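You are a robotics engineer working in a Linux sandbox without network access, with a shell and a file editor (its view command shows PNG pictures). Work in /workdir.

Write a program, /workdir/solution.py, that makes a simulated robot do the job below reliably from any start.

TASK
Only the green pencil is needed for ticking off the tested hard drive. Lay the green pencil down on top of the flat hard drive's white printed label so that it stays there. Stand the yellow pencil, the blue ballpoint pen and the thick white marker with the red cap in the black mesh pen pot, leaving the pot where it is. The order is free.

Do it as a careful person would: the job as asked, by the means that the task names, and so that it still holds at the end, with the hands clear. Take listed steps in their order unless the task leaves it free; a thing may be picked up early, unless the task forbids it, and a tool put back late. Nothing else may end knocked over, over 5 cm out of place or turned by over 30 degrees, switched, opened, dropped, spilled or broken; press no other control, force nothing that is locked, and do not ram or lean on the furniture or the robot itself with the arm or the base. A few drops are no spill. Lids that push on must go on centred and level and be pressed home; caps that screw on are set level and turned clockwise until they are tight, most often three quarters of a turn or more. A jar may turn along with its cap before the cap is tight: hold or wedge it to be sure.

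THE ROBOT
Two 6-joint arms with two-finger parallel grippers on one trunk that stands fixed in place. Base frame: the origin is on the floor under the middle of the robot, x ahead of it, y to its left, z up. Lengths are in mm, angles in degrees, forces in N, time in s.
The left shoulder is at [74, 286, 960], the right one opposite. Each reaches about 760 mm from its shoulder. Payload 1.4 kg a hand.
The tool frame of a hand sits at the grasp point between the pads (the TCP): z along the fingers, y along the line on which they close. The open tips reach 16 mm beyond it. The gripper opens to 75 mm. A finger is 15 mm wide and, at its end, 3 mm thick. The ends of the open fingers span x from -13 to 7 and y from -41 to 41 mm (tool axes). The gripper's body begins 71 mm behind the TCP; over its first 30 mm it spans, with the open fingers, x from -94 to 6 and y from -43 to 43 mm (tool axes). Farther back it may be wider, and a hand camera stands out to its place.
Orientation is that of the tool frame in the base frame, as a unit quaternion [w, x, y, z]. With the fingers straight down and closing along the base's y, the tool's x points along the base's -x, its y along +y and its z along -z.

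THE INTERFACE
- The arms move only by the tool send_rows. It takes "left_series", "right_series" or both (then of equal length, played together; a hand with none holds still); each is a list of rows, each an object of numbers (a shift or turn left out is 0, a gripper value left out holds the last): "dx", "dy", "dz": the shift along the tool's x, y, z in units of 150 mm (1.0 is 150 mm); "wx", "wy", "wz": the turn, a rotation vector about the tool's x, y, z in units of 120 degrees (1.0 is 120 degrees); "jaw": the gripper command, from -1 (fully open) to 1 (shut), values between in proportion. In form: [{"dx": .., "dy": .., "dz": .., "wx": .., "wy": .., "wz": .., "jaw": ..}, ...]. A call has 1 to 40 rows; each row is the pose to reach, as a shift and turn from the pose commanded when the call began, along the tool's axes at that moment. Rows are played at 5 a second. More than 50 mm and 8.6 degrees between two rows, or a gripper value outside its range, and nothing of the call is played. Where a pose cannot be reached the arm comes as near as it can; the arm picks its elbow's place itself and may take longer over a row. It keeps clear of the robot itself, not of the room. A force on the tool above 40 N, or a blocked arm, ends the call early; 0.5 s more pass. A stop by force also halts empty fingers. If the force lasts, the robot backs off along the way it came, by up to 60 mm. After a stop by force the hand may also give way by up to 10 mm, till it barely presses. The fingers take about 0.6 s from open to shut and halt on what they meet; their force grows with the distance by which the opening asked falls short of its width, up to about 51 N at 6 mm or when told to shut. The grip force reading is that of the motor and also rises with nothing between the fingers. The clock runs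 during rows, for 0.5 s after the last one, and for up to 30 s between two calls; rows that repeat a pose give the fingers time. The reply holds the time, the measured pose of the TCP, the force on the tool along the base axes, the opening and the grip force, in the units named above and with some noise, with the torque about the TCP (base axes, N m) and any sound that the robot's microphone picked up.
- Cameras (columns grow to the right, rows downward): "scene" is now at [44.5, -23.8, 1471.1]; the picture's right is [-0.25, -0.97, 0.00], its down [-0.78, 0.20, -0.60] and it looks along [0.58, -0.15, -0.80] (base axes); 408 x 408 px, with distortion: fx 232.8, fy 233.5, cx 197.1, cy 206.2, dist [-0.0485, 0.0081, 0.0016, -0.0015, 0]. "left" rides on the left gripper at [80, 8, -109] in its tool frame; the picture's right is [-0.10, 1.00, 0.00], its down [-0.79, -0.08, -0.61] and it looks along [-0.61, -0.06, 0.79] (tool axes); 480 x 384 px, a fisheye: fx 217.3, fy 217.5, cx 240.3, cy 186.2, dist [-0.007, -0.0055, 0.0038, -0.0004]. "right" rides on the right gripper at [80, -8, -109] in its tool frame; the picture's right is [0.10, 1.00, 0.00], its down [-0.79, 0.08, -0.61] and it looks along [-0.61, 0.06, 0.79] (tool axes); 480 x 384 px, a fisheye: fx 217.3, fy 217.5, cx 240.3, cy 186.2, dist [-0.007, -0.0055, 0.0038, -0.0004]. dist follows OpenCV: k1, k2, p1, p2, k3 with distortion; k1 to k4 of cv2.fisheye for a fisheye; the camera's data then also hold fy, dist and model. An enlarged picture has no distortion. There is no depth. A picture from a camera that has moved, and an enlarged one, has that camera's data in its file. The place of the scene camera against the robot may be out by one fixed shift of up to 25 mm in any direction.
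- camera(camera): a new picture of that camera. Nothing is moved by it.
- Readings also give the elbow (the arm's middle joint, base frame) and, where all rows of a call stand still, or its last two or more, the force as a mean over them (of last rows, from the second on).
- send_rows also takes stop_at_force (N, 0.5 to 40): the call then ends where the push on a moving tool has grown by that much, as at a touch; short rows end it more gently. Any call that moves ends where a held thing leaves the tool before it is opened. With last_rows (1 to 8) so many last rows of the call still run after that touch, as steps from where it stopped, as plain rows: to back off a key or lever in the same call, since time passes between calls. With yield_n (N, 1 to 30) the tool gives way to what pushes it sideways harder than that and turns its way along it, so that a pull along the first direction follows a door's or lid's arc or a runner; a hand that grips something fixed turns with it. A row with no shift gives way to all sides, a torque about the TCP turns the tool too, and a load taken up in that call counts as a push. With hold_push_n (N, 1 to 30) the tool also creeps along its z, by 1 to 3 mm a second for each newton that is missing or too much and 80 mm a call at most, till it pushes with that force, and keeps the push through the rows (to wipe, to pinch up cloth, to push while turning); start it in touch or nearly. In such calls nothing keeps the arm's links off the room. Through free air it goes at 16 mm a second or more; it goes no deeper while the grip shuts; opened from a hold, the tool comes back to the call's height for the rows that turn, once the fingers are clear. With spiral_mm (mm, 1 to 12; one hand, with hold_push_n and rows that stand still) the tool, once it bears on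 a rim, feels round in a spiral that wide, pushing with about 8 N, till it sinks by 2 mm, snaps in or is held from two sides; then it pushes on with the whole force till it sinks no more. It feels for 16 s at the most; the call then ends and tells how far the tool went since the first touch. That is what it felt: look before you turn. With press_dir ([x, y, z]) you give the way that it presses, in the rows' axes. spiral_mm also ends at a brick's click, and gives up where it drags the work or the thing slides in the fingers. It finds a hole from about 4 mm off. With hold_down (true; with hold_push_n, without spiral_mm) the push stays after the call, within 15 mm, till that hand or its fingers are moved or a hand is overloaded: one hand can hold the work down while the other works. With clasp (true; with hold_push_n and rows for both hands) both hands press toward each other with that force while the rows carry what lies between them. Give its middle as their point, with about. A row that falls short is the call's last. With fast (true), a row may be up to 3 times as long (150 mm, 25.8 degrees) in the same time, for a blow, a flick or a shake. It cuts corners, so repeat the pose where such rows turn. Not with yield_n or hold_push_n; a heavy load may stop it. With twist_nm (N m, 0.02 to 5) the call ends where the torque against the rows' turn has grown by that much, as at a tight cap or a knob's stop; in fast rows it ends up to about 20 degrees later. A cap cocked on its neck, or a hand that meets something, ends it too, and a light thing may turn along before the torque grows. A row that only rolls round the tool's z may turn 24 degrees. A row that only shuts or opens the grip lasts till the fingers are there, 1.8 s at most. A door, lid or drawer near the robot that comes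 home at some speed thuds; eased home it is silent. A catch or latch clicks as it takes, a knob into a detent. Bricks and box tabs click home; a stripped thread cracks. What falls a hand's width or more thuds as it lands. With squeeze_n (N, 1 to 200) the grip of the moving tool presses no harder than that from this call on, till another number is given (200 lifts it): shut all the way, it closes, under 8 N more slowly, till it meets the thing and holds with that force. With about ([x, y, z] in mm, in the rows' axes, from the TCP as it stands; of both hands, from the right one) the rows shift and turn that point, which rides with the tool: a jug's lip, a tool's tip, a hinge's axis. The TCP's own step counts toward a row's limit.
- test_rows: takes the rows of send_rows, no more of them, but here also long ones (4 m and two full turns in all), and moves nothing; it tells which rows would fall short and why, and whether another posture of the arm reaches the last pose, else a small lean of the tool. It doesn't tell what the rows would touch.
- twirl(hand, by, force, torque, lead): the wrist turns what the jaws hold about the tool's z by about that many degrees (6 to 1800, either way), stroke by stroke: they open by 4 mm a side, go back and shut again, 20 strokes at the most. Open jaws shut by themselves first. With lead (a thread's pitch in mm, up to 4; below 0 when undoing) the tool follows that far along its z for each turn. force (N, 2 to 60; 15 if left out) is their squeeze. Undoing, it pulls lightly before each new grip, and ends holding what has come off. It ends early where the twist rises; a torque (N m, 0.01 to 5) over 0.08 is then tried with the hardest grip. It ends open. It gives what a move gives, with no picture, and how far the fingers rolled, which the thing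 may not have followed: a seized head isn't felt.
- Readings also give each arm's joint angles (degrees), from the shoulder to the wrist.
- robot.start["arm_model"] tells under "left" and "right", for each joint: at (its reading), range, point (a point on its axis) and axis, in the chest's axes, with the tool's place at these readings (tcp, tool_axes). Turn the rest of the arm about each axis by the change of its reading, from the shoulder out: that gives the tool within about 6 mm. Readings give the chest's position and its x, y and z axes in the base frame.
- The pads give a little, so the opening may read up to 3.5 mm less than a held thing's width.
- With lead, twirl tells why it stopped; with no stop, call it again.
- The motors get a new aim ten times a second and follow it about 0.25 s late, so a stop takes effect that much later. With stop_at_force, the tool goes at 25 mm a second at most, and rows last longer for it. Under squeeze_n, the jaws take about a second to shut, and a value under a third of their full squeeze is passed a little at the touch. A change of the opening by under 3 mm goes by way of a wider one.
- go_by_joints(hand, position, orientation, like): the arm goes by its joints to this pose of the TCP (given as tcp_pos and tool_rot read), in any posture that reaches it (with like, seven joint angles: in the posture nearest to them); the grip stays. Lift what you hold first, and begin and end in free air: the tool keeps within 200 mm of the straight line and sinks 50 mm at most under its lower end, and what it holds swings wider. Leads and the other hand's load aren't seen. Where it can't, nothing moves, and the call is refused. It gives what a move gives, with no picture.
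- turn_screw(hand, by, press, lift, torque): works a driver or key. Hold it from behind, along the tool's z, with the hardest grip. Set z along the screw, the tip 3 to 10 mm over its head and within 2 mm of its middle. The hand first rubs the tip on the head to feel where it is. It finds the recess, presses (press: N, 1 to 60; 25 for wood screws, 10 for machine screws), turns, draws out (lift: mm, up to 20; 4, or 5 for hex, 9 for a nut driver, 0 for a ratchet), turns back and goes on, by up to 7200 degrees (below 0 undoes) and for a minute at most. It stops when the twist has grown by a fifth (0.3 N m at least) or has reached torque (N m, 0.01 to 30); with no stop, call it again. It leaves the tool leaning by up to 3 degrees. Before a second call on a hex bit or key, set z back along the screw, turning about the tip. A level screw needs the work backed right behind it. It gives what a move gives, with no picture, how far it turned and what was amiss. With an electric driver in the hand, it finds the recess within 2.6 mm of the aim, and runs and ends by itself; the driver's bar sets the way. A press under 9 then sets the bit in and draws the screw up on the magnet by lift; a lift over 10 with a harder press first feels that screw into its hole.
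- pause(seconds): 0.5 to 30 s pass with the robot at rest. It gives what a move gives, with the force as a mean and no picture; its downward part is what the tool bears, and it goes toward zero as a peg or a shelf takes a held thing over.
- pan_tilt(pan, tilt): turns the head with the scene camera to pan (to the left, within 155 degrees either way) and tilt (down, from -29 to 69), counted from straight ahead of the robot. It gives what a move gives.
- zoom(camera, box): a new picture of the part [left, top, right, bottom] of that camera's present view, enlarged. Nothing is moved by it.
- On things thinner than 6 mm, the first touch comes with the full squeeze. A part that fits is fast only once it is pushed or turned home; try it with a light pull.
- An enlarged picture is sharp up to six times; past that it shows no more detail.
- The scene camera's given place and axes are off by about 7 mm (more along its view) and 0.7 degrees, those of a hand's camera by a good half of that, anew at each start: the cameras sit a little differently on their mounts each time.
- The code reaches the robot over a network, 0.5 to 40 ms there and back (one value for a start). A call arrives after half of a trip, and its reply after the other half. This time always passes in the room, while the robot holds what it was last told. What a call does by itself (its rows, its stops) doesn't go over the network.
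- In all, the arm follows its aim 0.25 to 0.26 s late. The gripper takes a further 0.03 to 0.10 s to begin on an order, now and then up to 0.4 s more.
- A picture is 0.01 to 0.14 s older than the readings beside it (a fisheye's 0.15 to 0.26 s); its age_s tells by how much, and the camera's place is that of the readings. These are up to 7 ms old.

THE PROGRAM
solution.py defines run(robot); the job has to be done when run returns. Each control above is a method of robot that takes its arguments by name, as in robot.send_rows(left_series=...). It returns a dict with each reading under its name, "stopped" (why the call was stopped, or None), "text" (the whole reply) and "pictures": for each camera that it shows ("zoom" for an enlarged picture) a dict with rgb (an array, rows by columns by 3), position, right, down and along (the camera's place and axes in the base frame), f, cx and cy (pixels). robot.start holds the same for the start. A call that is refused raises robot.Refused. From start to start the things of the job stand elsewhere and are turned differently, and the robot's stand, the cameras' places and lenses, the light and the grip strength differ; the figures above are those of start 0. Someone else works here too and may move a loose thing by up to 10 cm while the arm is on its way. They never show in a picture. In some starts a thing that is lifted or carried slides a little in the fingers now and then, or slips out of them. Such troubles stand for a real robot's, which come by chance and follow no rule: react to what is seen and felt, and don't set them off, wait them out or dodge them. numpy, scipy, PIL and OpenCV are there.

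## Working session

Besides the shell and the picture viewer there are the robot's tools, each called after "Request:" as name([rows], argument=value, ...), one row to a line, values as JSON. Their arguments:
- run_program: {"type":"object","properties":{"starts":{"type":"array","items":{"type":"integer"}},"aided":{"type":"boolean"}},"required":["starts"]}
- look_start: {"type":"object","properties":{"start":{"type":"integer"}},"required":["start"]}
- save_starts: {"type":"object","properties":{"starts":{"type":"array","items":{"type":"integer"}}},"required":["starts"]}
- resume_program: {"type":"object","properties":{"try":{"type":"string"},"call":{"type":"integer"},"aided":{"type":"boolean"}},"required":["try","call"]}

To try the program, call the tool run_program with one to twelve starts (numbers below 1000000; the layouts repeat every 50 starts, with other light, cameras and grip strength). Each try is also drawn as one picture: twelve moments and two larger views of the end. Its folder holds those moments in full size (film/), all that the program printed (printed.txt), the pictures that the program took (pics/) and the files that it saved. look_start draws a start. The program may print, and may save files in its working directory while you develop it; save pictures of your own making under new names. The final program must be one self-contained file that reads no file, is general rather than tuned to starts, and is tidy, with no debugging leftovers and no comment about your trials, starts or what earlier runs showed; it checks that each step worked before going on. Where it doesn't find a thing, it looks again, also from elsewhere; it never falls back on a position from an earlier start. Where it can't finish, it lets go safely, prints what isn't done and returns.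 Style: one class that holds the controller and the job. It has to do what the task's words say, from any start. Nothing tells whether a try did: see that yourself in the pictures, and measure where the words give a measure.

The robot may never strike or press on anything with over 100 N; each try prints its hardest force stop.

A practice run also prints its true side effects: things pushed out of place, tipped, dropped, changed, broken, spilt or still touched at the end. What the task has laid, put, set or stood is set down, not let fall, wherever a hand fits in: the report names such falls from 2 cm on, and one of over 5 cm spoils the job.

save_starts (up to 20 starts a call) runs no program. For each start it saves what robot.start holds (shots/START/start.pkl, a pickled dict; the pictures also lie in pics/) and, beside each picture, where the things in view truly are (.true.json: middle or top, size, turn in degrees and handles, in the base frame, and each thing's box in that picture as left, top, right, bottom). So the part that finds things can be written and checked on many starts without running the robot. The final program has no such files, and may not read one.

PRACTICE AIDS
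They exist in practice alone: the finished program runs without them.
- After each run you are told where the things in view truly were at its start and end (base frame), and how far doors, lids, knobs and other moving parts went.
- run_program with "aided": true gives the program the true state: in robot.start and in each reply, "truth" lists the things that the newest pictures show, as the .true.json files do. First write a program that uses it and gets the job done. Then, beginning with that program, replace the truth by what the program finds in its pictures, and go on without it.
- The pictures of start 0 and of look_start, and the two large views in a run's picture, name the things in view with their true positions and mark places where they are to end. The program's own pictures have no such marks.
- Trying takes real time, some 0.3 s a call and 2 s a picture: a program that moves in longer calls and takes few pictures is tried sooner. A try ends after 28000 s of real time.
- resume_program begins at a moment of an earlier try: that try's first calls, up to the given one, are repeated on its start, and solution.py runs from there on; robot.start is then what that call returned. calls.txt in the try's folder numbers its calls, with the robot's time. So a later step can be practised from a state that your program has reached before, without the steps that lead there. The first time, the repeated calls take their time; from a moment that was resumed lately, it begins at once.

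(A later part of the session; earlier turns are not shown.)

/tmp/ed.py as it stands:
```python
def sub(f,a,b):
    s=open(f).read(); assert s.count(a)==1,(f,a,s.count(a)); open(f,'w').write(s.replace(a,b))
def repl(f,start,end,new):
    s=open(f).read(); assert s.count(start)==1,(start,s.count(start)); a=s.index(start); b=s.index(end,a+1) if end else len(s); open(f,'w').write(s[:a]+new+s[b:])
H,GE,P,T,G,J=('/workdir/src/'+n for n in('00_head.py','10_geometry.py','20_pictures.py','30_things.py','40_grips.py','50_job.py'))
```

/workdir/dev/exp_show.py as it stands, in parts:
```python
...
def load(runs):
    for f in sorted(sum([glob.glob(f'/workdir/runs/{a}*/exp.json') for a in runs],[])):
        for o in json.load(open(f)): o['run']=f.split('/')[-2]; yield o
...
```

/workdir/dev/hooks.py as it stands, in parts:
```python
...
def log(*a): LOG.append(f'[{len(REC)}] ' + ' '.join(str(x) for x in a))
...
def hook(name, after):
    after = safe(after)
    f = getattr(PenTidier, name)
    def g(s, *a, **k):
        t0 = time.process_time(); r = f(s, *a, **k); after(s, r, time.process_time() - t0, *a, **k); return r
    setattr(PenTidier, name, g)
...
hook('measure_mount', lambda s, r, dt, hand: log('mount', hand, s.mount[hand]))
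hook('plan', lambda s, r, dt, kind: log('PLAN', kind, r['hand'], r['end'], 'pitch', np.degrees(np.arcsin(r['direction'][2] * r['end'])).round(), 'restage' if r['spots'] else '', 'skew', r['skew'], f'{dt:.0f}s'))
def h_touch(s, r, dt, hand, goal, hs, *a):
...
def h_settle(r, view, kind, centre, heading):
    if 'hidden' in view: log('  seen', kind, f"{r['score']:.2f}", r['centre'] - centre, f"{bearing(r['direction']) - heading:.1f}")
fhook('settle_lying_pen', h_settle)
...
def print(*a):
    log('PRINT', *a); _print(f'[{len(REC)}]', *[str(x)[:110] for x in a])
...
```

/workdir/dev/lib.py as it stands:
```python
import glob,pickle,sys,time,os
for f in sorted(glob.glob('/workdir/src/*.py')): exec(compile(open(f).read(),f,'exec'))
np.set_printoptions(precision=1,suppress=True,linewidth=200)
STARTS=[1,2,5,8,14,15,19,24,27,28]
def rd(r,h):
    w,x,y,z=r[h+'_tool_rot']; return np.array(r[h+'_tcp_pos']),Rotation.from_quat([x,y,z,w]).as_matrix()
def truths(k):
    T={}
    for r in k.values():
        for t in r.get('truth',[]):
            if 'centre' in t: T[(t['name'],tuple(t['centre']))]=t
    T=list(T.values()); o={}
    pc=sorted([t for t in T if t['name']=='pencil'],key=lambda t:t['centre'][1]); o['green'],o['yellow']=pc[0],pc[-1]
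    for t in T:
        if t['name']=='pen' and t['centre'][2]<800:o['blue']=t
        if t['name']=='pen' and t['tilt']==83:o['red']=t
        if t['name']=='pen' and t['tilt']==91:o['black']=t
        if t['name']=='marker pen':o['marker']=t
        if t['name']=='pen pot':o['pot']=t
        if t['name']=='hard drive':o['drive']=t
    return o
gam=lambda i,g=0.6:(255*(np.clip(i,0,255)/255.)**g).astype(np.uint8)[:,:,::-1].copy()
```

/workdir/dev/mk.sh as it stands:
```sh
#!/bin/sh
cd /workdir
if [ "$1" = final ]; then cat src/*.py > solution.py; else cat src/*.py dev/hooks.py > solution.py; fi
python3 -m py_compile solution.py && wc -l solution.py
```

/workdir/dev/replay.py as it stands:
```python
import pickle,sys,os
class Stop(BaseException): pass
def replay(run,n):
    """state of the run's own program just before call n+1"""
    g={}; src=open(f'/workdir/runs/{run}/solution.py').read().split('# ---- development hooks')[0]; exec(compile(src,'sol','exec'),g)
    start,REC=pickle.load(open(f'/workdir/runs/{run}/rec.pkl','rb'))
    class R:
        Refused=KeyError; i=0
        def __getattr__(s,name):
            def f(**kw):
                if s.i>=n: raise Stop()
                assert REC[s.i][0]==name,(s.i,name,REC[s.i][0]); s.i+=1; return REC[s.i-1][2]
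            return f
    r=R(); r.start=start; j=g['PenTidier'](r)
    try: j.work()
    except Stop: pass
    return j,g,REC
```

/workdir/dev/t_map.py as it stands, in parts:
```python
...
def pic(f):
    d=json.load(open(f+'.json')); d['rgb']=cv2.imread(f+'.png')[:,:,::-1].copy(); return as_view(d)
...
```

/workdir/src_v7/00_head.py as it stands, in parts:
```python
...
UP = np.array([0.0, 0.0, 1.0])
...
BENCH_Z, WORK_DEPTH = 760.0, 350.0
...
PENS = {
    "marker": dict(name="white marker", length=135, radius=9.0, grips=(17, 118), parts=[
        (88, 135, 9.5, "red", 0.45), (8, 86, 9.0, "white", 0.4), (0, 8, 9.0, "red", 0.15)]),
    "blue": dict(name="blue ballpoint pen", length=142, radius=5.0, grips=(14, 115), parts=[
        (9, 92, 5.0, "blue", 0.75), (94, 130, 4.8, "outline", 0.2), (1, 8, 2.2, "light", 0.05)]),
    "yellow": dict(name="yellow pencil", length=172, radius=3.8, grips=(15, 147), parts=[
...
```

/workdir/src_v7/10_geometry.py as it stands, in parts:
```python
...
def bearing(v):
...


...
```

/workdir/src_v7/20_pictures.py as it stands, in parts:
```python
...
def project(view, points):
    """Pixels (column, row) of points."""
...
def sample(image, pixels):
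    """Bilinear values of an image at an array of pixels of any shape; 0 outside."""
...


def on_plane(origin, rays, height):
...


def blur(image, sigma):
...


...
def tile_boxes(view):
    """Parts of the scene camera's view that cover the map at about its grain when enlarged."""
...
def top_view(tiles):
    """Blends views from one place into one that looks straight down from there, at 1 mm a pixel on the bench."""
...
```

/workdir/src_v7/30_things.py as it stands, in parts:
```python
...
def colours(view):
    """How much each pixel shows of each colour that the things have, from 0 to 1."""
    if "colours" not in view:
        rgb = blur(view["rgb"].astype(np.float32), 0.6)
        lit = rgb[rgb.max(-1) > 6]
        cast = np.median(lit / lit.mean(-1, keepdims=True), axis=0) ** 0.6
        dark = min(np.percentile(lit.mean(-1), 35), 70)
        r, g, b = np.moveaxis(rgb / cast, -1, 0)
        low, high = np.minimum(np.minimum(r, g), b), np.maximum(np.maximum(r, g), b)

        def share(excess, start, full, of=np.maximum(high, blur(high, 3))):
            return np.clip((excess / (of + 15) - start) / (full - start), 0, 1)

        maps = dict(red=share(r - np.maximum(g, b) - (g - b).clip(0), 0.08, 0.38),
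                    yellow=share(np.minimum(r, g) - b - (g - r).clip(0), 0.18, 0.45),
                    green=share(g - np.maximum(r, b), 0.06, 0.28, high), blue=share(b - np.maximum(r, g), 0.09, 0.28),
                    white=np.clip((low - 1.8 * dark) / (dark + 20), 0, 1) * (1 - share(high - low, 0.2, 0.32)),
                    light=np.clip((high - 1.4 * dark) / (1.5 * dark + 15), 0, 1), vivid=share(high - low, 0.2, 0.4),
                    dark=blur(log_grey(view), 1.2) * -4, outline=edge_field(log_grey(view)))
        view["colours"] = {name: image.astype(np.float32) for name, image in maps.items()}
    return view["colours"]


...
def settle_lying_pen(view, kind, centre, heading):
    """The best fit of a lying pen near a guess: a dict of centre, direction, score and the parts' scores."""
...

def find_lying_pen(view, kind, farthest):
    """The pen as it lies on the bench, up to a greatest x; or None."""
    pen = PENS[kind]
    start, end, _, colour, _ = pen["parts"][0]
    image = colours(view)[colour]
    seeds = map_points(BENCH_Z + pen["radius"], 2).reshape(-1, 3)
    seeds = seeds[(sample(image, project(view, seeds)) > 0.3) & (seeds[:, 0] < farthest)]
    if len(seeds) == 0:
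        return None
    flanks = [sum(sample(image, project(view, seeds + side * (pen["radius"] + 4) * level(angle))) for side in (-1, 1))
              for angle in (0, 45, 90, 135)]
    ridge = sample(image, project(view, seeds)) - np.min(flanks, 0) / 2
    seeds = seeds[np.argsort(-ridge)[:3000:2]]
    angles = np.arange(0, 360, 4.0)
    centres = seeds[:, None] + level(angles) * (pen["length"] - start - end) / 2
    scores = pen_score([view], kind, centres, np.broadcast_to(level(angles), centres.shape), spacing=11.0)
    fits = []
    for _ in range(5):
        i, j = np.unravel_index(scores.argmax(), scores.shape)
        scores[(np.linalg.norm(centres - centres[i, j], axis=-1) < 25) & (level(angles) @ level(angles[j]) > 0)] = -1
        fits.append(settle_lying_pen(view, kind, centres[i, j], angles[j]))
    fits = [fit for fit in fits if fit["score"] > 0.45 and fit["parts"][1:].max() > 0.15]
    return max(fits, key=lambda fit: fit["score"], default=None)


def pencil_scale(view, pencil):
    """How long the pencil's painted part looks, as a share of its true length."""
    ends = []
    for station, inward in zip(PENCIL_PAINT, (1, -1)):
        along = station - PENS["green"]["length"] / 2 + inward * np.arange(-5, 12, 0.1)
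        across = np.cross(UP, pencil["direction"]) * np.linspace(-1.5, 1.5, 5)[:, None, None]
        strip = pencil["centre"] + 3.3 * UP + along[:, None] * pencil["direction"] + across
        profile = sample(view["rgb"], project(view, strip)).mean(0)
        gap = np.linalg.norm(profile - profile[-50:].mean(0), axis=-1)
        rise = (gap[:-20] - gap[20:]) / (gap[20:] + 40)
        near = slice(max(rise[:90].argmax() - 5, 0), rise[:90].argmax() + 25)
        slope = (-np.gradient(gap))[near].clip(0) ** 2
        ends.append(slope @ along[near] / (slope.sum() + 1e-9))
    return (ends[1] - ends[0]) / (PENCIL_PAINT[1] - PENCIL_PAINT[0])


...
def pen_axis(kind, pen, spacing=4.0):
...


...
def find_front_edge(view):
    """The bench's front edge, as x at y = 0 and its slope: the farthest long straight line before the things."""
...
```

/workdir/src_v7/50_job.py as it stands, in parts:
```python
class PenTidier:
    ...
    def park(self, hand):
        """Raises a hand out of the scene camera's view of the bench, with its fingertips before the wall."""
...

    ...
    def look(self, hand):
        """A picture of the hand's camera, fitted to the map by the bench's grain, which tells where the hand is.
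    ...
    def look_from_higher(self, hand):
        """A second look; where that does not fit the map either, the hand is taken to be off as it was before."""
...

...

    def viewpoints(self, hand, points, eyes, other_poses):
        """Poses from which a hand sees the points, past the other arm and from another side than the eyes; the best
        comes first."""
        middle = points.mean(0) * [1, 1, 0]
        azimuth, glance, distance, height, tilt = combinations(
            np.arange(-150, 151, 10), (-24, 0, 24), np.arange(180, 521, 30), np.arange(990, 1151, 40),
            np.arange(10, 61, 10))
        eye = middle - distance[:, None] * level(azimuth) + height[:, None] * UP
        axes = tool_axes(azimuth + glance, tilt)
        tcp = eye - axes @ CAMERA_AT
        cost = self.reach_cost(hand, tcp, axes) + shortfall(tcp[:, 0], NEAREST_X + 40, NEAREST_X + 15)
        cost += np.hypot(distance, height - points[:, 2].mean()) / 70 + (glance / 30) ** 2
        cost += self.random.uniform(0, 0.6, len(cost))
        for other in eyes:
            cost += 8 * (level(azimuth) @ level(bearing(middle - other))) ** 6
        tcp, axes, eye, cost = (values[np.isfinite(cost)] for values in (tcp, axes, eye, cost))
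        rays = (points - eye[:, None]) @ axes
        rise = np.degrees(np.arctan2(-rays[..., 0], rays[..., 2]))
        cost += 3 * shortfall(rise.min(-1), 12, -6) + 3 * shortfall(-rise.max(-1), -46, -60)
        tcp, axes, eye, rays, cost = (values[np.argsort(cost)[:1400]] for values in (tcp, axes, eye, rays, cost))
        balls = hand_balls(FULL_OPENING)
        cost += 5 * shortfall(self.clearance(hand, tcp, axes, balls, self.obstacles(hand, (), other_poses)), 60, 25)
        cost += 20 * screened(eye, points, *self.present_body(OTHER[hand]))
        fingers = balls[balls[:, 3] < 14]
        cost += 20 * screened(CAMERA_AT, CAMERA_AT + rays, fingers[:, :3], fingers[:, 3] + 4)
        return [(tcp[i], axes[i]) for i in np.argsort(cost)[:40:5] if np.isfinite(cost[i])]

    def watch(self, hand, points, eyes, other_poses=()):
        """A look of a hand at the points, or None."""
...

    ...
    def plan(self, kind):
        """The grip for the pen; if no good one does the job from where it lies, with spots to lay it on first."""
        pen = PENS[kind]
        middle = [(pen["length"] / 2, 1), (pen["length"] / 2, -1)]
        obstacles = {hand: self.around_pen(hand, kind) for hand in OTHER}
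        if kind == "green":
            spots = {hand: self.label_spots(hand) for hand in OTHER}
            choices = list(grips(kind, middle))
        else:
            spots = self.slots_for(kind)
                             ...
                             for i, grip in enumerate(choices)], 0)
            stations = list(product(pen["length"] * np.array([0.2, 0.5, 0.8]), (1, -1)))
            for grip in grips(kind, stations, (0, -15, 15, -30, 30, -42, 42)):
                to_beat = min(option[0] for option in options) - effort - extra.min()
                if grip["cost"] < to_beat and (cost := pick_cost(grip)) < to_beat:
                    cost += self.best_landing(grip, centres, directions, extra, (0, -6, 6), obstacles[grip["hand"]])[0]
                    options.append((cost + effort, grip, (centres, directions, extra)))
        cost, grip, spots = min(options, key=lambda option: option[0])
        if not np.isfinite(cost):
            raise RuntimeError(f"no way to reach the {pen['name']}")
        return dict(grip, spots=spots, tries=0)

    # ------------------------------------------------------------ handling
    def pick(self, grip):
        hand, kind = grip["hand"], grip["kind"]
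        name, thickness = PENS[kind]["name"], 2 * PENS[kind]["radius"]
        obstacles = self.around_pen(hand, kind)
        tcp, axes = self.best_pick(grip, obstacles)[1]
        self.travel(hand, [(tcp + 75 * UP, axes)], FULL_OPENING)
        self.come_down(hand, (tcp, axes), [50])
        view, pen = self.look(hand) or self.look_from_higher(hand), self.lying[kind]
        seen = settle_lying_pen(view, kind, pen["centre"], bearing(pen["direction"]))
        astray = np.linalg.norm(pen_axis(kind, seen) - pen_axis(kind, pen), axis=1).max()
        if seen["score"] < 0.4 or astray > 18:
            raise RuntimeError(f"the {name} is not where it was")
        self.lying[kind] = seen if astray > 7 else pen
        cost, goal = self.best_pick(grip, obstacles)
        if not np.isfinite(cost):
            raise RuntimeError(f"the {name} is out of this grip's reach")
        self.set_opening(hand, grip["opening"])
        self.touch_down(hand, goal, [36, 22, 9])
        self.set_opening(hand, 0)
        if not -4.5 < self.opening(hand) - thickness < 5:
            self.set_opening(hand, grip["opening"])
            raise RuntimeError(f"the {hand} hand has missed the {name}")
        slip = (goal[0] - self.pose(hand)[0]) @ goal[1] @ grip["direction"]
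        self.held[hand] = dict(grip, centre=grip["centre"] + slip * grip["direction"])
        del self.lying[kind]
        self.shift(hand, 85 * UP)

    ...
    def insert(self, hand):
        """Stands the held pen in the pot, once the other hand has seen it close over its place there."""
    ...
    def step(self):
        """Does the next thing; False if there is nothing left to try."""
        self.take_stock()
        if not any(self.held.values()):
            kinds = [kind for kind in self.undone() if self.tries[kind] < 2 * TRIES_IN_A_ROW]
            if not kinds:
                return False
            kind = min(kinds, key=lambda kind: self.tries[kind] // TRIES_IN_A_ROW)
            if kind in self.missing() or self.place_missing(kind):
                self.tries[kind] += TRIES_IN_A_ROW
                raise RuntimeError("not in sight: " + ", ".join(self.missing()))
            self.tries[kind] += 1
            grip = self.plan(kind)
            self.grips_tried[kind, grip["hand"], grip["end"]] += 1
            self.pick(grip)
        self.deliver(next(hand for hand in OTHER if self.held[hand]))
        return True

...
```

```bash
cd /workdir && grep "survey\|PLAN" runs/040_start284/log.txt | cut -c1-200; cat > dev/t_284.py <<'E'
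import sys; sys.path.insert(0,'dev')
from replay import replay
import pickle,numpy as np,cv2,os
j,g,REC=replay('040_start284',17)
im=(255*(j.map['rgb'].clip(0,255)/255.)**.6).astype(np.uint8)[:,:,::-1].copy()
y=cv2.cvtColor((255*g['colours'](j.map)['yellow']).astype(np.uint8),cv2.COLOR_GRAY2BGR)
print(j.edge,j.scene_lift,j.pot)
pickle.dump({k:v for k,v in j.map.items() if k!='colours'},open('/tmp/m284.pkl','wb'))
out=np.hstack([a[50:400,400:800][::-1,::-1] for a in(im,y)])
cv2.imwrite('/tmp/p.png',cv2.resize(out,None,fx=1.7,fy=1.7))
E
python dev/t_284.py
```

```text
[16] survey lift 4 pot [581.9  95.7 760. ] label 0.96 {'blue': 0.71, 'marker': 0.92, 'green': 0.64} 7s
[27] PLAN blue left 1 pitch -38.0 restage skew 15 10s
[74] survey lift 4 pot [581.9  95.7 760. ] label 0.97 {'blue': 0.74, 'marker': 0.91, 'green': 0.64} 5s
[85] PLAN blue left -1 pitch 0.0 restage skew 0 11s
[130] survey lift 4 pot [581.9  95.7 760. ] label 0.97 {'blue': 0.75, 'marker': 0.91, 'green': 0.64} 5s
[141] PLAN blue left 1 pitch 10.0  skew 0 5s
[201] survey lift 4 pot [581.9  95.7 760. ] label 0.97 {'marker': 0.91, 'green': 0.64} 3s
[212] PLAN marker left -1 pitch 20.0  skew 0 6s
[274] survey lift 4 pot [581.9  95.7 760. ] label 0.96 {'green': 0.64} 3s
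[285] PLAN yellow right -1 pitch -10.0 restage skew 0 4s
[331] survey lift 4 pot [581.9  95.7 760. ] label 0.96 {'yellow': 0.75, 'green': 0.64} 3s
[331] PLAN yellow right 1 pitch 0.0  skew 0 2s
[400] survey lift 4 pot [581.9  95.7 760. ] label 0.97 {'green': 0.64} 4s
[409] PLAN green right -1 pitch -45.0  skew 0 1s
[457] survey lift 4 pot [581.9  95.7 760. ] label 0.81 {'green': 0.83} 4s
(np.float64(454.0), np.float64(0.01200000000000001)) 3.584347095202541 [581.90472501  95.72805664 760.        ]
```

View /tmp/p.png

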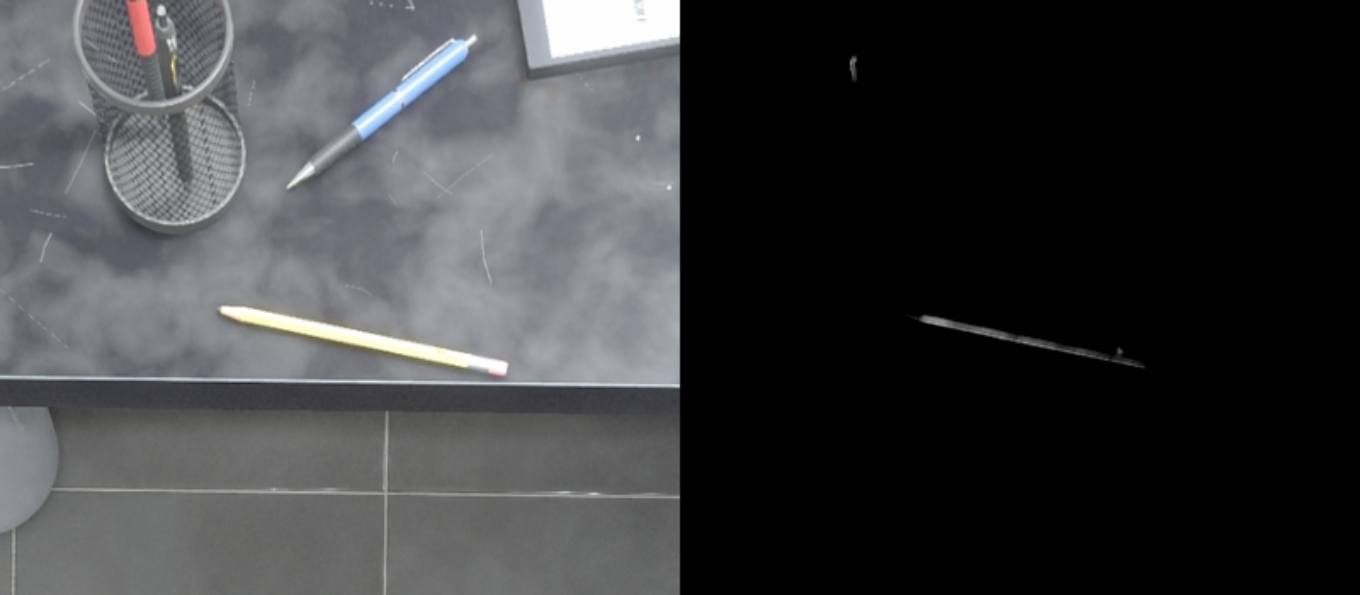

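```bash
cd /workdir && ls dev/maps | head -50 | tr '\n' ' '; ls dev/sets | head; cat dev/maps_of.py dev/t_pens.py dev/t_held.py dev/t_views.py | head -90; python - <<'E'
import pickle,numpy as np
m=pickle.load(open('/tmp/m284.pkl','rb'))
rgb=m['rgb']
for y in(530,560,600,640): print([tuple(int(v) for v in rgb[x,y]) for x in range(178,216) if rgb[x,y].max()>150])
print(rgb[240:260,500:700].mean((0,1)))
E
```

```text
013_start0.pkl 013_start11.pkl 013_start14.pkl 013_start18.pkl 013_start2.pkl 013_start23.pkl 013_start24.pkl 013_start7.pkl 014_start1.pkl
014_start12.pkl
014_start13.pkl
014_start3.pkl
014_start4.pkl
014_start5.pkl
014_start50.pkl
014_start6.pkl
014_start68.pkl
014_start8.pkl
# rebuild the maps (top views) of every survey of a run from its record -> /tmp/maps/RUN_k.pkl
exec(open('dev/lib.py').read())
import os,re
os.makedirs('/workdir/dev/maps',exist_ok=True)
for run in sys.argv[1:]:
    start,REC=pickle.load(open(f'runs/{run}/rec.pkl','rb'))
    lift=float(re.search(r'survey lift (\S+)',open(f'runs/{run}/log.txt').read()).group(1))
    out=[]
    for i,(n,kw,r) in enumerate(REC):
        if n=='pan_tilt':
            tiles=[]; k=i+2
            while k<len(REC) and REC[k][0]=='zoom' and REC[k][1]['camera']=='scene' and len(tiles)<len(tile_boxes(as_view(REC[i+1][2]['pictures']['scene']))):
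                v=as_view(REC[k][2]['pictures']['zoom']); v['position']=v['position']+lift*UP; tiles.append(v); k+=1
            m=top_view(tiles); m['rgb']=m['rgb'].clip(0,255).astype(np.uint8); out.append((k,m,REC[i+1][2].get('truth')))
    pickle.dump(out,open(f'dev/maps/{run}.pkl','wb')); print(run,[o[0] for o in out])
exec(open('dev/lib.py').read())
out={}
for s in STARTS:
    k=pickle.load(open(f'runs/007_start{s}/keep.pkl','rb')); T=truths(k)
    tv=top_view([as_view(k[n]['pictures']['zoom']) for n in k if n.startswith('tile')])
    t0=time.time(); o=[];F={}
    for n in('marker','blue','yellow','green'):
        f=F[n]=find_lying_pen(tv,n)
        o.append('None' if f is None else f"{(bearing(f['direction'])-T[n]['yaw']+180)%360-180:.1f} {f['score']:.2f} {(f['parts']*10).round().astype(int)}")
    t1=time.time(); pot,ps=find_pot([tv]); t2=time.time(); lab=find_label(tv); t3=time.time()
    def res(x):
        v=moved(tv,tv['position'],x); r=[]
        for n,f in F.items():
            for e in(-40,0,40):
                px=project(tv,f['centre']+e*f['direction']); 
                r.append((project(v,np.array(T[n]['centre'])+e*level(T[n]['yaw']))-px)*(1 if e==0 else 0.4))
        r.append(project(v,np.array(T['pot']['centre']))-project(tv,pot+49*UP))
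        return np.r_[np.ravel(r),x[:3]]
    r=least_squares(res,np.zeros(6)); v=moved(tv,tv['position'],r.x)
    def truescale(P):
        q=project(v,P+np.array([[0,0,0],[1,0,0],[0,1,0.]])); return np.sqrt(abs(np.linalg.det(q[1:]-q[0])))
    sc=[pencil_scale(tv,F[n]) for n in('yellow','green')]
    ts=[truescale(np.array(T[n]['centre'])*[1,1,0]+760*UP) for n in('marker','blue','yellow','green')]
    d=np.array(T['drive']['centre']); d[2]=DRIVE_TOP
    print(s,' | '.join(o),np.round([t1-t0,t2-t1,t3-t2],1))
    print('    pot',round(ps,2),r.fun[-5:-3],'label',round(lab['score'],2),np.linalg.norm(project(v,d)-project(tv,lab['centre'])).round(1),round((lab['heading']-T['drive']['yaw']+90)%180-90,1),'scale',np.round(sc,3).tolist(),np.round(ts,3).tolist(),'fit',np.abs(r.fun).max().round(1))
    tv.pop('colours'); out[s]=dict(T=T,tv=tv,x=r.x,F=F,pot=pot,label=lab)
pickle.dump(out,open('dev/survey.pkl','wb'))
exec(open('dev/lib.py').read())
src=open('src/30_things.py').read(); a=src.index('def find_held_pen'); b=src.index('def find_front_edge')
exec(src[a:b].replace('        return None\n','        print("  NONE",end="")\n').replace('score=value)','score=value,x=x,shown=shown(x,4.0),col=[pen_score([v],kind,*place(x)) for v in views])'))
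NAME = dict(marker='marker pen', blue='pen', yellow='pencil')
for d in pickle.load(open('dev/heldset.pkl','rb')):
    t0=time.time(); r=find_held_pen(d['views'],d['kind'],d['pen'],d['grip'],d['axes']); dt=time.time()-t0
    pot=[t for t in d['truth'] if t['name']=='pen pot'][-1]; off=np.array(pot['centre'])-d['pot']-49*UP
    T=[t for t in d['truth'] if t['name']==NAME[d['kind']] and t['centre'][2]>900]
    e=lambda r:(r['centre']+off-T[-1]['centre']) if T else None
    print(d['run'][9:],d['i'],d['kind'],'x',r['x'],'shown',(r['shown']*100).round(),'col',(np.array(r['col'])*100).round(),'err',e(r),'old',e(d['res']),f'{dt:.1f}s')
exec(open('dev/lib.py').read())
rows=[]
for f in sorted(glob.glob('dev/sets/*.pkl')):
    for e in pickle.load(open(f,'rb')):
        if e['what']=='plan': continue
        for v in e['views']:
            if v['position'][2]>1400: continue
            seen,score=find_pot([v]); v.pop('colours',None); pot=e['pot']
            h=bearing(pot-v['position']); b,a=level(h+np.array([0,90]))@(seen-pot)
            d=np.linalg.norm((pot-v['position'])[:2]); z=v['position'][2]-760
            tilt=np.degrees(np.arccos(-v['axes'][2,2]))
            rows.append((d,z,tilt,b,a,score,v['position'][0]))
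rows=np.array(rows); np.save('/tmp/vrows.npy',rows); print(len(rows))
r=rows[:,0]/rows[:,1]
for lo,hi in((0,.7),(.7,.9),(.9,1.1),(1.1,1.3),(1.3,1.6),(1.6,3)):
    m=(r>=lo)&(r<hi)
    if m.any(): print(lo,hi,m.sum(),'beyond',rows[m,3].mean().round(1),rows[m,3].std().round(1),'aside',rows[m,4].std().round(1),'bad',((abs(rows[m,4])>4)|(rows[m,3]>7)|(rows[m,3]<-5)).sum())
print(rows[(abs(rows[:,4])>3)|(rows[:,3]>6)|(rows[:,3]<-4)])
[(254, 254, 205), (254, 254, 202), (254, 254, 205), (254, 254, 217), (254, 254, 238), (255, 254, 250), (255, 254, 251), (238, 238, 228)]
[(229, 229, 173), (254, 254, 196), (254, 254, 195), (254, 253, 202), (254, 254, 224), (254, 255, 245), (254, 255, 249), (251, 250, 238), (163, 160, 143)]
[(189, 186, 127), (254, 254, 189), (254, 254, 191), (254, 253, 200), (253, 253, 219), (255, 255, 241), (254, 254, 250), (250, 250, 245), (193, 191, 174)]
[(241, 239, 170), (254, 254, 179), (252, 251, 178), (252, 251, 194), (254, 254, 224), (254, 254, 244), (255, 255, 248), (248, 246, 229)]
[81.61487 84.42347 90.96595]
```

```bash
cd /workdir && df -h . | tail -1; du -sh runs; cat > dev/mk_maps2.py <<'E'
exec(open('dev/t_map.py').read().split("def survey_of")[0])
os.makedirs('dev/maps2',exist_ok=True)
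for run in sys.argv[1:]:
    run=os.path.basename(run)
    fs=sorted(f[:-5] for f in glob.glob(f'runs/{run}/pics/*.json') if 'true' not in f)
    idx=[k for k,f in enumerate(fs) if f.endswith('scene') and not f.endswith('000_scene')]
    if not idx: print(run,'none'); continue
    i=idx[0]; scene=pic(fs[i]); tiles=[pic(f) for f in fs[i+1:i+1+len(tile_boxes(scene))]]
    m=top_view(tiles); pickle.dump(m,open(f'dev/maps2/{run}.pkl','wb'))
E
ls -d runs/0{15,16,17,29,30,40}_* > /tmp/l.txt; wc -l /tmp/l.txt; (python dev/mk_maps2.py $(sed -n '1~2p' /tmp/l.txt) & python dev/mk_maps2.py $(sed -n '2~2p' /tmp/l.txt); wait); ls dev/maps2 | wc -l
cat > dev/t_scores.py <<'E'
exec(open('dev/lib.py').read())
kinds=sys.argv[2].split(','); out={}
for f in sorted(glob.glob('dev/maps2/*.pkl'))[int(sys.argv[3])::2]:
    m=pickle.load(open(f,'rb')); e=find_front_edge(m)
    out[f[10:-4]]={k:find_lying_pen(m,k,e[0]+WORK_DEPTH) for k in kinds}
pickle.dump(out,open(f'/tmp/scores_{sys.argv[1]}_{sys.argv[3]}.pkl','wb'))
E
time (python dev/t_scores.py old blue,marker,yellow,green 0 & python dev/t_scores.py old blue,marker,yellow,green 1; wait)
python - <<'E'
import pickle
o={**pickle.load(open('/tmp/scores_old_0.pkl','rb')),**pickle.load(open('/tmp/scores_old_1.pkl','rb'))}
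for k in('blue','marker','yellow','green'):
    print(k,sorted((round(float(v[k]['score']),2) if v[k] else 0,r) for r,v in o.items())[:7])
E
```

```text
/dev/vda        252G   13G   69G  16% /
11G	runs
70 /tmp/l.txt
70
blue [(0.58, '016_start105'), (0.58, '040_start261'), (0.65, '040_start268'), (0.7, '017_start156'), (0.7, '040_start276'), (0.71, '015_start28'), (0.71, '030_start33')]
marker [(0.77, '016_start105'), (0.83, '030_start33'), (0.87, '017_start159'), (0.88, '015_start19'), (0.88, '029_start200'), (0.88, '040_start250'), (0.89, '015_start22')]
yellow [(0, '040_start284'), (0.54, '016_start105'), (0.56, '040_start289'), (0.58, '015_start28'), (0.63, '017_start17'), (0.64, '015_start17'), (0.64, '016_start124')]
green [(0.64, '040_start284'), (0.73, '017_start154'), (0.76, '015_start22'), (0.76, '030_start34'), (0.76, '030_start35'), (0.78, '040_start261'), (0.78, '040_start276')]
real	0m59.513s
user	1m51.043s
sys	0m5.845s
```

```bash
cd /workdir && cat > dev/t_crops.py <<'E'
exec(open('dev/lib.py').read())
o={**pickle.load(open('/tmp/scores_old_0.pkl','rb')),**pickle.load(open('/tmp/scores_old_1.pkl','rb'))}
cols=[]
for k,runs in(('yellow',['016_start105','040_start289','015_start28','017_start17','016_start124']),('blue',['016_start105','040_start261','040_start268','017_start156','040_start276']),('green',['040_start284','017_start154','015_start22','030_start34','030_start35'])):
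    rows=[]
    for r in runs:
        m=pickle.load(open(f'dev/maps2/{r}.pkl','rb')); p=o[r][k]
        a,b=np.meshgrid(np.arange(-100,100,.5),np.arange(-15,15,.5)); P=p['centre']+a[...,None]*p['direction']+b[...,None]*np.cross(UP,p['direction'])
        px=project(m,P); im=sample(m['rgb'],px); c=sample(colours(m)[k],px)
        rows+=[im[:,:,::-1].astype(np.uint8),cv2.cvtColor((255*c).astype(np.uint8),cv2.COLOR_GRAY2BGR)]
        print(k,r,p['parts'],[tuple(int(v) for v in im[j,150]) for j in range(22,40,4)])
    cols.append(np.vstack(rows))
cv2.imwrite('/tmp/p.png',np.hstack(cols))
E
python dev/t_crops.py
```

```text
yellow 016_start105 [ 0.5  0.9 -0.1  0.8] [(114, 98, 42), (252, 251, 146), (253, 253, 191), (254, 254, 249), (252, 251, 229)]
yellow 040_start289 [0.5 0.9 0.1 0.9] [(78, 60, 21), (251, 248, 132), (253, 252, 183), (254, 254, 225), (246, 231, 161)]
yellow 015_start28 [0.5 0.9 0.4 1. ] [(252, 251, 242), (254, 254, 223), (254, 253, 168), (244, 242, 154), (91, 79, 37)]
yellow 017_start17 [0.6 0.9 0.4 0.9] [(254, 253, 222), (254, 254, 208), (252, 252, 154), (248, 246, 159), (55, 41, 5)]
yellow 016_start124 [0.6 0.9 0.1 0.9] [(70, 60, 39), (164, 150, 84), (230, 231, 207), (228, 231, 190), (227, 225, 141)]
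blue 016_start105 [0.5 0.9 0.6] [(192, 180, 159), (75, 77, 82), (212, 225, 239), (206, 230, 249), (174, 213, 252)]
blue 040_start261 [0.5 0.8 0.5] [(125, 177, 246), (149, 203, 254), (175, 224, 254), (184, 230, 254), (142, 183, 241)]
blue 040_start268 [0.6 0.7 0.7] [(141, 162, 192), (174, 209, 243), (178, 215, 249), (130, 176, 242), (100, 130, 185)]
blue 017_start156 [0.7 0.8 0.7] [(109, 156, 230), (137, 191, 253), (177, 223, 254), (152, 201, 252), (131, 172, 234)]
blue 040_start276 [0.7 0.8 0.7] [(148, 168, 206), (118, 162, 240), (147, 191, 251), (169, 208, 249), (179, 211, 246)]
green 040_start284 [0.7 0.6 0.1 0.9] [(108, 144, 126), (138, 189, 156), (243, 252, 247), (252, 254, 254), (191, 208, 204)]
green 017_start154 [0.7 0.9 0.5 0.7] [(84, 108, 82), (102, 133, 100), (227, 237, 228), (250, 253, 251), (163, 167, 160)]
green 015_start22 [0.8 1.  0.4 0.8] [(84, 121, 87), (109, 153, 112), (223, 235, 222), (254, 254, 254), (184, 189, 184)]
green 030_start34 [0.9 0.7 0.2 0.8] [(101, 122, 97), (122, 165, 121), (248, 251, 246), (254, 255, 253), (178, 188, 174)]
green 030_start35 [0.8 0.7 0.2 1. ] [(68, 90, 80), (92, 140, 108), (216, 251, 239), (198, 236, 220), (69, 114, 84)]
```

View /tmp/p.png

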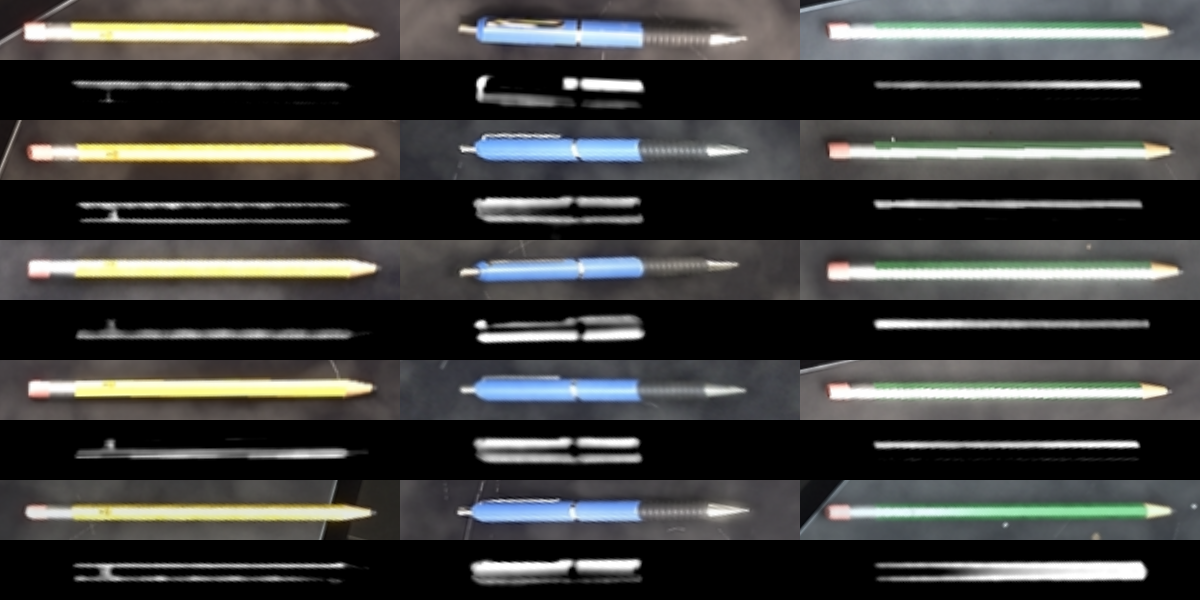

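```bash
cd /workdir && python dev/t_held.py > /tmp/held_old.txt 2>&1; python - <<'E'
exec(open('/tmp/ed.py').read())
sub(T,'''        low, high = np.minimum(np.minimum(r, g), b), np.maximum(np.maximum(r, g), b)

        def share(excess, start, full, of=np.maximum(high, blur(high, 3))):''','''        low, high = np.minimum(np.minimum(r, g), b), np.maximum(np.maximum(r, g), b)
        overexposed = 1 + np.clip((rgb.max(-1) - 200) / 50, 0, 1)

        def share(excess, start, full, of=np.maximum(high, blur(high, 3))):''')
sub(T,'''                    yellow=share(np.minimum(r, g) - b - (g - r).clip(0), 0.18, 0.45),
                    green=share(g - np.maximum(r, b), 0.06, 0.28, high), blue=share(b - np.maximum(r, g), 0.09, 0.28),
''','''                    yellow=share((np.minimum(r, g) - b - (g - r).clip(0)) * overexposed, 0.18, 0.45),
                    green=share(g - np.maximum(r, b), 0.06, 0.28, high),
                    blue=share((b - np.maximum(r, g)) * overexposed, 0.09, 0.28),
''')
E
python dev/t_held.py > /tmp/held_new.txt 2>&1; paste -d'\n' /tmp/held_old.txt /tmp/held_new.txt | grep -v marker | cut -c1-170 | head -40
(python dev/t_scores.py new blue,yellow 0 & python dev/t_scores.py new blue,yellow 1; wait)
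python - <<'E'
import pickle,numpy as np
o={**pickle.load(open('/tmp/scores_old_0.pkl','rb')),**pickle.load(open('/tmp/scores_old_1.pkl','rb'))}
n={**pickle.load(open('/tmp/scores_new_0.pkl','rb')),**pickle.load(open('/tmp/scores_new_1.pkl','rb'))}
for k in('blue','yellow'):
    print(k,sorted((round(float(v[k]['score']),2) if v[k] else 0,r) for r,v in n.items())[:7])
    print(sorted((round(float(np.linalg.norm(n[r][k]['centre']-o[r][k]['centre'])),1),r) for r in n if o[r][k])[-5:])
E
```

```text
1 48 blue x [-14.4   4.3 -20.    1.    1.8] shown [71. 71.] col [73. 72.] err [-1.4  4.   1.9] old [-1.6  2.9 -1.1] 0.4s
1 48 blue x [-14.4   4.3 -20.    1.    1.8] shown [71. 71.] col [73. 72.] err [-1.5  4.   1.9] old [-1.6  2.9 -1.1] 0.4s
1 52 blue x [-0.8  1.3 -0.5  0.5  1.2] shown [74. 66.] col [78. 58.] err [-2.1  2.2 -1.6] old [-2.   2.1 -0.9] 0.3s
1 52 blue x [-0.8  1.5 -0.3  0.4  1.3] shown [74. 66.] col [78. 57.] err [-2.1  2.2 -1.6] old [-2.   2.1 -0.9] 0.3s
1 254 yellow x [ -8.7  -9.1 -16.2  -2.   -3.3] shown [55. 65.] col [47. 66.] err [-1.7  0.8  1.9] old [-2.1  0.   2.1] 0.4s
1 254 yellow x [ -9.2  -9.  -16.3  -1.9  -3.2] shown [56. 66.] col [48. 67.] err [-1.6  0.9  1.4] old [-2.1  0.   2.1] 0.4s
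1 258 yellow x [-1.6 -0.7  0.8 -0.5 -0.9] shown [61. 73.] col [59. 74.] err [-1.5  0.6  1.1] old [-0.5 -0.9  1.3] 0.4s
1 258 yellow x [-1.6 -0.7  0.8 -0.5 -0.9] shown [62. 74.] col [59. 75.] err [-1.5  0.7  1.1] old [-0.5 -0.9  1.3] 0.4s
  NONE3 91 blue x [  5.5 -11.8  15.4  -2.7  -4.4] shown [22. 57.] col [ 4. 50.] err [ 4.6 -8.8 -5.9] old [-6.6  8.2  3.7] 0.3s
  NONE3 91 blue x [  5.5 -11.8  15.4  -2.7  -4.4] shown [22. 56.] col [ 4. 50.] err [ 4.6 -8.8 -5.9] old [-6.6  8.2  3.7] 0.4s
3 200 yellow x [12.  -3.4 -4.3 -2.2  0.5] shown [48. 64.] col [43. 67.] err [-3.  -2.  -1.7] old [-1.4 -2.1 -2.3] 0.4s
3 200 yellow x [13.3 -3.7 -4.5 -2.3  0.7] shown [48. 67.] col [44. 70.] err [-3.2 -2.1 -3. ] old [-1.4 -2.1 -2.3] 0.4s
8 46 blue x [-1.4 -4.2  7.7  0.7 -4.6] shown [74. 85.] col [71. 89.] err [ 0.1 -0.3 -0.7] old [ 0.1 -0.2 -0.7] 0.4s
8 46 blue x [-1.4 -4.2  7.7  0.7 -4.6] shown [74. 86.] col [71. 89.] err [ 0.1 -0.3 -0.7] old [ 0.1 -0.2 -0.7] 0.4s
8 158 yellow x [10.4 -5.2 -4.   0.3 -0.8] shown [74. 78.] col [70. 82.] err [-0.  -0.4 -6.8] old [ 0.9 -0.4 -5. ] 0.4s
8 158 yellow x [10.4 -5.5 -4.   0.3 -0.9] shown [76. 78.] col [73. 82.] err [-0.2 -0.7 -6.8] old [ 0.9 -0.4 -5. ] 0.4s
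8 162 yellow x [ 1.4 -1.7 -0.3  0.   0. ] shown [74. 70.] col [71. 69.] err [-0.5 -1.2 -5.6] old [ 0.2 -1.3 -4.7] 0.4s
8 162 yellow x [ 4.4 -1.7 -0.4 -0.2 -0.1] shown [77. 70.] col [73. 68.] err [-1.4 -1.1 -8.4] old [ 0.2 -1.3 -4.7] 0.4s
8 166 yellow x [ 2.2  1.4 -0.4 -0.  -0.4] shown [74. 71.] col [70. 69.] err [-0.3 -1.2 -7.6] old [ 0.2 -0.9 -6.9] 0.4s
8 166 yellow x [ 2.2  1.1 -0.3  0.  -0.4] shown [77. 72.] col [73. 70.] err [-0.4 -1.4 -7.6] old [ 0.2 -0.9 -6.9] 0.4s
8 170 yellow x [-2.2  0.8  0.4  0.2  0.1] shown [67. 74.] col [65. 75.] err [ 0.7 -1.8 -4.3] old [ 0.8 -1.5 -4.4] 0.4s
8 170 yellow x [-2.2  0.6  0.4  0.2  0. ] shown [73. 75.] col [72. 77.] err [ 0.6 -2.  -4.2] old [ 0.8 -1.5 -4.4] 0.4s
8 174 yellow x [-1.7 -0.3 -0.2  0.2  0.2] shown [68. 78.] col [66. 82.] err [ 0.7 -1.2 -3.5] old [ 0.8 -0.8 -4.4] 0.4s
8 174 yellow x [ 2.2 -0.3 -0.3  0.1 -0.1] shown [75. 78.] col [74. 81.] err [-0.8 -1.3 -7.1] old [ 0.8 -0.8 -4.4] 0.4s
21 45 blue x [-4.3  7.  -1.5 -1.  -0.1] shown [66. 56.] col [67. 46.] err [-0.4  1.2 -1.1] old [-4.  -0.1  1.3] 0.4s
21 45 blue x [-4.3  7.  -1.5 -1.  -0.1] shown [66. 55.] col [67. 45.] err [-0.4  1.2 -1.1] old [-4.  -0.1  1.3] 0.3s
21 100 blue x [-5.1  8.   5.6 -1.2  0.5] shown [56. 53.] col [59. 45.] err [0.8 0.9 0.8] old [ 1.5  0.3 -2.7] 0.3s
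21 100 blue x [-3.3  8.   5.6 -1.2  0.5] shown [62. 47.] col [62. 41.] err [ 0.6  0.9 -1.1] old [ 1.5  0.3 -2.7] 0.4s
21 214 yellow x [20.7 20.5 12.5 -0.6 -2. ] shown [75. 72.] col [77. 72.] err [ 0.3  2.3 -1.9] old [-14.6   3.6  11.5] 0.5s
21 214 yellow x [20.  20.3 12.4 -0.7 -1.9] shown [78. 77.] col [82. 80.] err [ 0.4  2.2 -1.2] old [-14.6   3.6  11.5] 0.4s
21 218 yellow x [12.  13.2  7.5 -0.7  0.4] shown [76. 62.] col [77. 65.] err [ 0.1  2.4 -1. ] old [ 0.7  3.1 -1.5] 0.4s
21 218 yellow x [12.5 13.2  7.6 -0.7  0.4] shown [81. 69.] col [83. 77.] err [ 0.1  2.3 -1.5] old [ 0.7  3.1 -1.5] 0.5s
21 222 yellow x [-1.3  0.7  0.7  0.   0. ] shown [77. 61.] col [78. 71.] err [ 1.1  3.  -0.8] old [ 0.8  1.7 -2.8] 0.4s
21 222 yellow x [-0.8  1.   0.3 -0.7 -0.4] shown [80. 64.] col [81. 76.] err [ 0.8  2.3 -1.3] old [ 0.8  1.7 -2.8] 0.4s
blue [(0.78, '016_start105'), (0.82, '017_start163'), (0.83, '040_start261'), (0.84, '029_start229'), (0.85, '015_start20'), (0.85, '017_start154'), (0.85, '029_start216')]
[(1.9, '017_start123'), (2.3, '029_start216'), (2.4, '040_start284'), (2.8, '030_start38'), (3.2, '030_start34')]
yellow [(0.7, '016_start124'), (0.82, '017_start151'), (0.82, '040_start289'), (0.83, '040_start284'), (0.84, '015_start10'), (0.85, '015_start22'), (0.85, '015_start28')]
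[(1.5, '015_start28'), (1.5, '029_start212'), (1.8, '040_start283'), (2.3, '040_start289'), (2.4, '016_start105')]
```

```bash
cd /workdir && cat > dev/t_false.py <<'E'
exec(open('dev/lib.py').read())
src=open('src/30_things.py').read(); a=src.index('def find_lying_pen'); b=src.index('def pencil_scale')
exec(src[a:b].replace('> 0.45 and','> 0.0 and'))
n={**pickle.load(open('/tmp/scores_new_0.pkl','rb')),**pickle.load(open('/tmp/scores_new_1.pkl','rb'))}
out=[]
for f in sorted(glob.glob('dev/maps2/*.pkl'))[int(sys.argv[1])::2]:
    m=pickle.load(open(f,'rb')); e=find_front_edge(m); r=f[10:-4]; mask=np.zeros(m['rgb'].shape[:2],np.uint8)
    for k in('blue','yellow'):
        q=project(m,pen_axis(k,n[r][k])).astype(int); cv2.line(mask,tuple(q[0].tolist()),tuple(q[-1].tolist()),1,22)
    m['rgb']=cv2.inpaint(m['rgb'].clip(0,255).astype(np.uint8),mask,3,cv2.INPAINT_TELEA)
    for k in('blue','yellow'):
        p=find_lying_pen(m,k,e[0]+WORK_DEPTH)
        if p: out.append((round(float(p['score']),2),k,r,p['centre'].round().tolist()))
for o in sorted(out)[-5:]: print(o)
E
(python dev/t_false.py 0 & python dev/t_false.py 1; wait)
```

```text
(0.35, 'blue', '015_start22', [711.0, -343.0, 765.0])
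(0.35, 'blue', '029_start207', [676.0, -325.0, 765.0])
(0.36, 'blue', '040_start261', [721.0, -294.0, 765.0])
(0.37, 'blue', '015_start28', [791.0, -408.0, 765.0])
(0.39, 'blue', '040_start276', [720.0, -439.0, 765.0])
(0.35, 'blue', '040_start284', [765.0, -345.0, 765.0])
(0.36, 'blue', '015_start17', [709.0, -312.0, 765.0])
(0.36, 'blue', '017_start17', [710.0, -315.0, 765.0])
(0.36, 'blue', '029_start203', [720.0, -341.0, 765.0])
(0.37, 'blue', '016_start105', [781.0, -328.0, 765.0])
```

```bash
cd /workdir && python - <<'E'
exec(open('/tmp/ed.py').read())
sub(J,'''    def viewpoints(self, hand, points, eyes, other_poses):''','''    def check_lying_pen(self, view, kind):
        """Checks a pen's pose by a hand's view. Where the map disagrees, the pen may lie on top of something."""
        pen, eye, fits = self.lying[kind], self.scene["position"], []
        for rise in range(0, 25, 4):
            mapped = dict(pen, centre=on_plane(eye, pen["centre"] - eye, pen["centre"][2] + rise))
            seen = settle_lying_pen(view, kind, mapped["centre"], bearing(pen["direction"]))
            astray = np.linalg.norm(pen_axis(kind, seen) - pen_axis(kind, mapped), axis=1).max()
            if seen["score"] > 0.4 and astray < 18:
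                fits.append((max(astray, 5) + rise / 2, seen if astray > 7 else mapped))
        if not fits:
            raise RuntimeError(f"the {PENS[kind]['name']} is not where it was")
        self.lying[kind] = min(fits, key=lambda fit: fit[0])[1]

    def viewpoints(self, hand, points, eyes, other_poses):''')
sub(J,'''        view, pen = self.look(hand) or self.look_from_higher(hand), self.lying[kind]
        seen = settle_lying_pen(view, kind, pen["centre"], bearing(pen["direction"]))
        astray = np.linalg.norm(pen_axis(kind, seen) - pen_axis(kind, pen), axis=1).max()
        if seen["score"] < 0.4 or astray > 18:
            raise RuntimeError(f"the {name} is not where it was")
        self.lying[kind] = seen if astray > 7 else pen
''','''        self.check_lying_pen(self.look(hand) or self.look_from_higher(hand), kind)
''')
sub(J,'''        """The grip for the pen; if no good one does the job from where it lies, with spots to lay it on first."""''',
'''        """The grip for the pen, or None; if no good one does the job at once, with spots to lay it on first."""''')
sub(J,'''        if not np.isfinite(cost):
            raise RuntimeError(f"no way to reach the {pen['name']}")
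        return dict(grip, spots=spots, tries=0)
''','''        return dict(grip, spots=spots, tries=0) if np.isfinite(cost) else None

    def plan_after_look(self, kind):
        """A pen that seems out of reach may lie higher, and so nearer, than the map shows it."""
        hand = "left" if self.lying[kind]["centre"][1] > 0 else "right"
        view = self.watch(hand, pen_axis(kind, self.lying[kind], 20), [self.scene["position"]])
        if view is not None:
            self.check_lying_pen(view, kind)
        self.park(hand)
        return self.plan(kind)
''')
sub(J,'''            grip = self.plan(kind)
            self.grips_tried''','''            grip = self.plan(kind) or self.plan_after_look(kind)
            if grip is None:
                raise RuntimeError(f"no way to reach the {PENS[kind]['name']}")
            self.grips_tried''')
s=open('dev/hooks.py').read()
s=s.replace("hook('plan', lambda s, r, dt, kind: log(","hook('check_lying_pen', lambda s, r, dt, view, kind: log('  lying', kind, s.lying[kind]['centre']))\nhook('plan', lambda s, r, dt, kind: log('NO PLAN', kind) if r is None else log(")
s=s.replace("    if 'hidden' in view: log('  seen', kind,","    if 'hidden' in view and centre[2] < 770: log('  seen', kind,")
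open('dev/hooks.py','w').write(s)
E
dev/mk.sh; sed -n 43,47p runs/040_start250/calls.txt | cut -c1-150
```

```text
1649 solution.py
43 81.3 s send_rows
44 82.3 s send_rows
45 83.0 s go_by_joints
46 83.9 s send_rows
47 84.7 s go_by_joints
```

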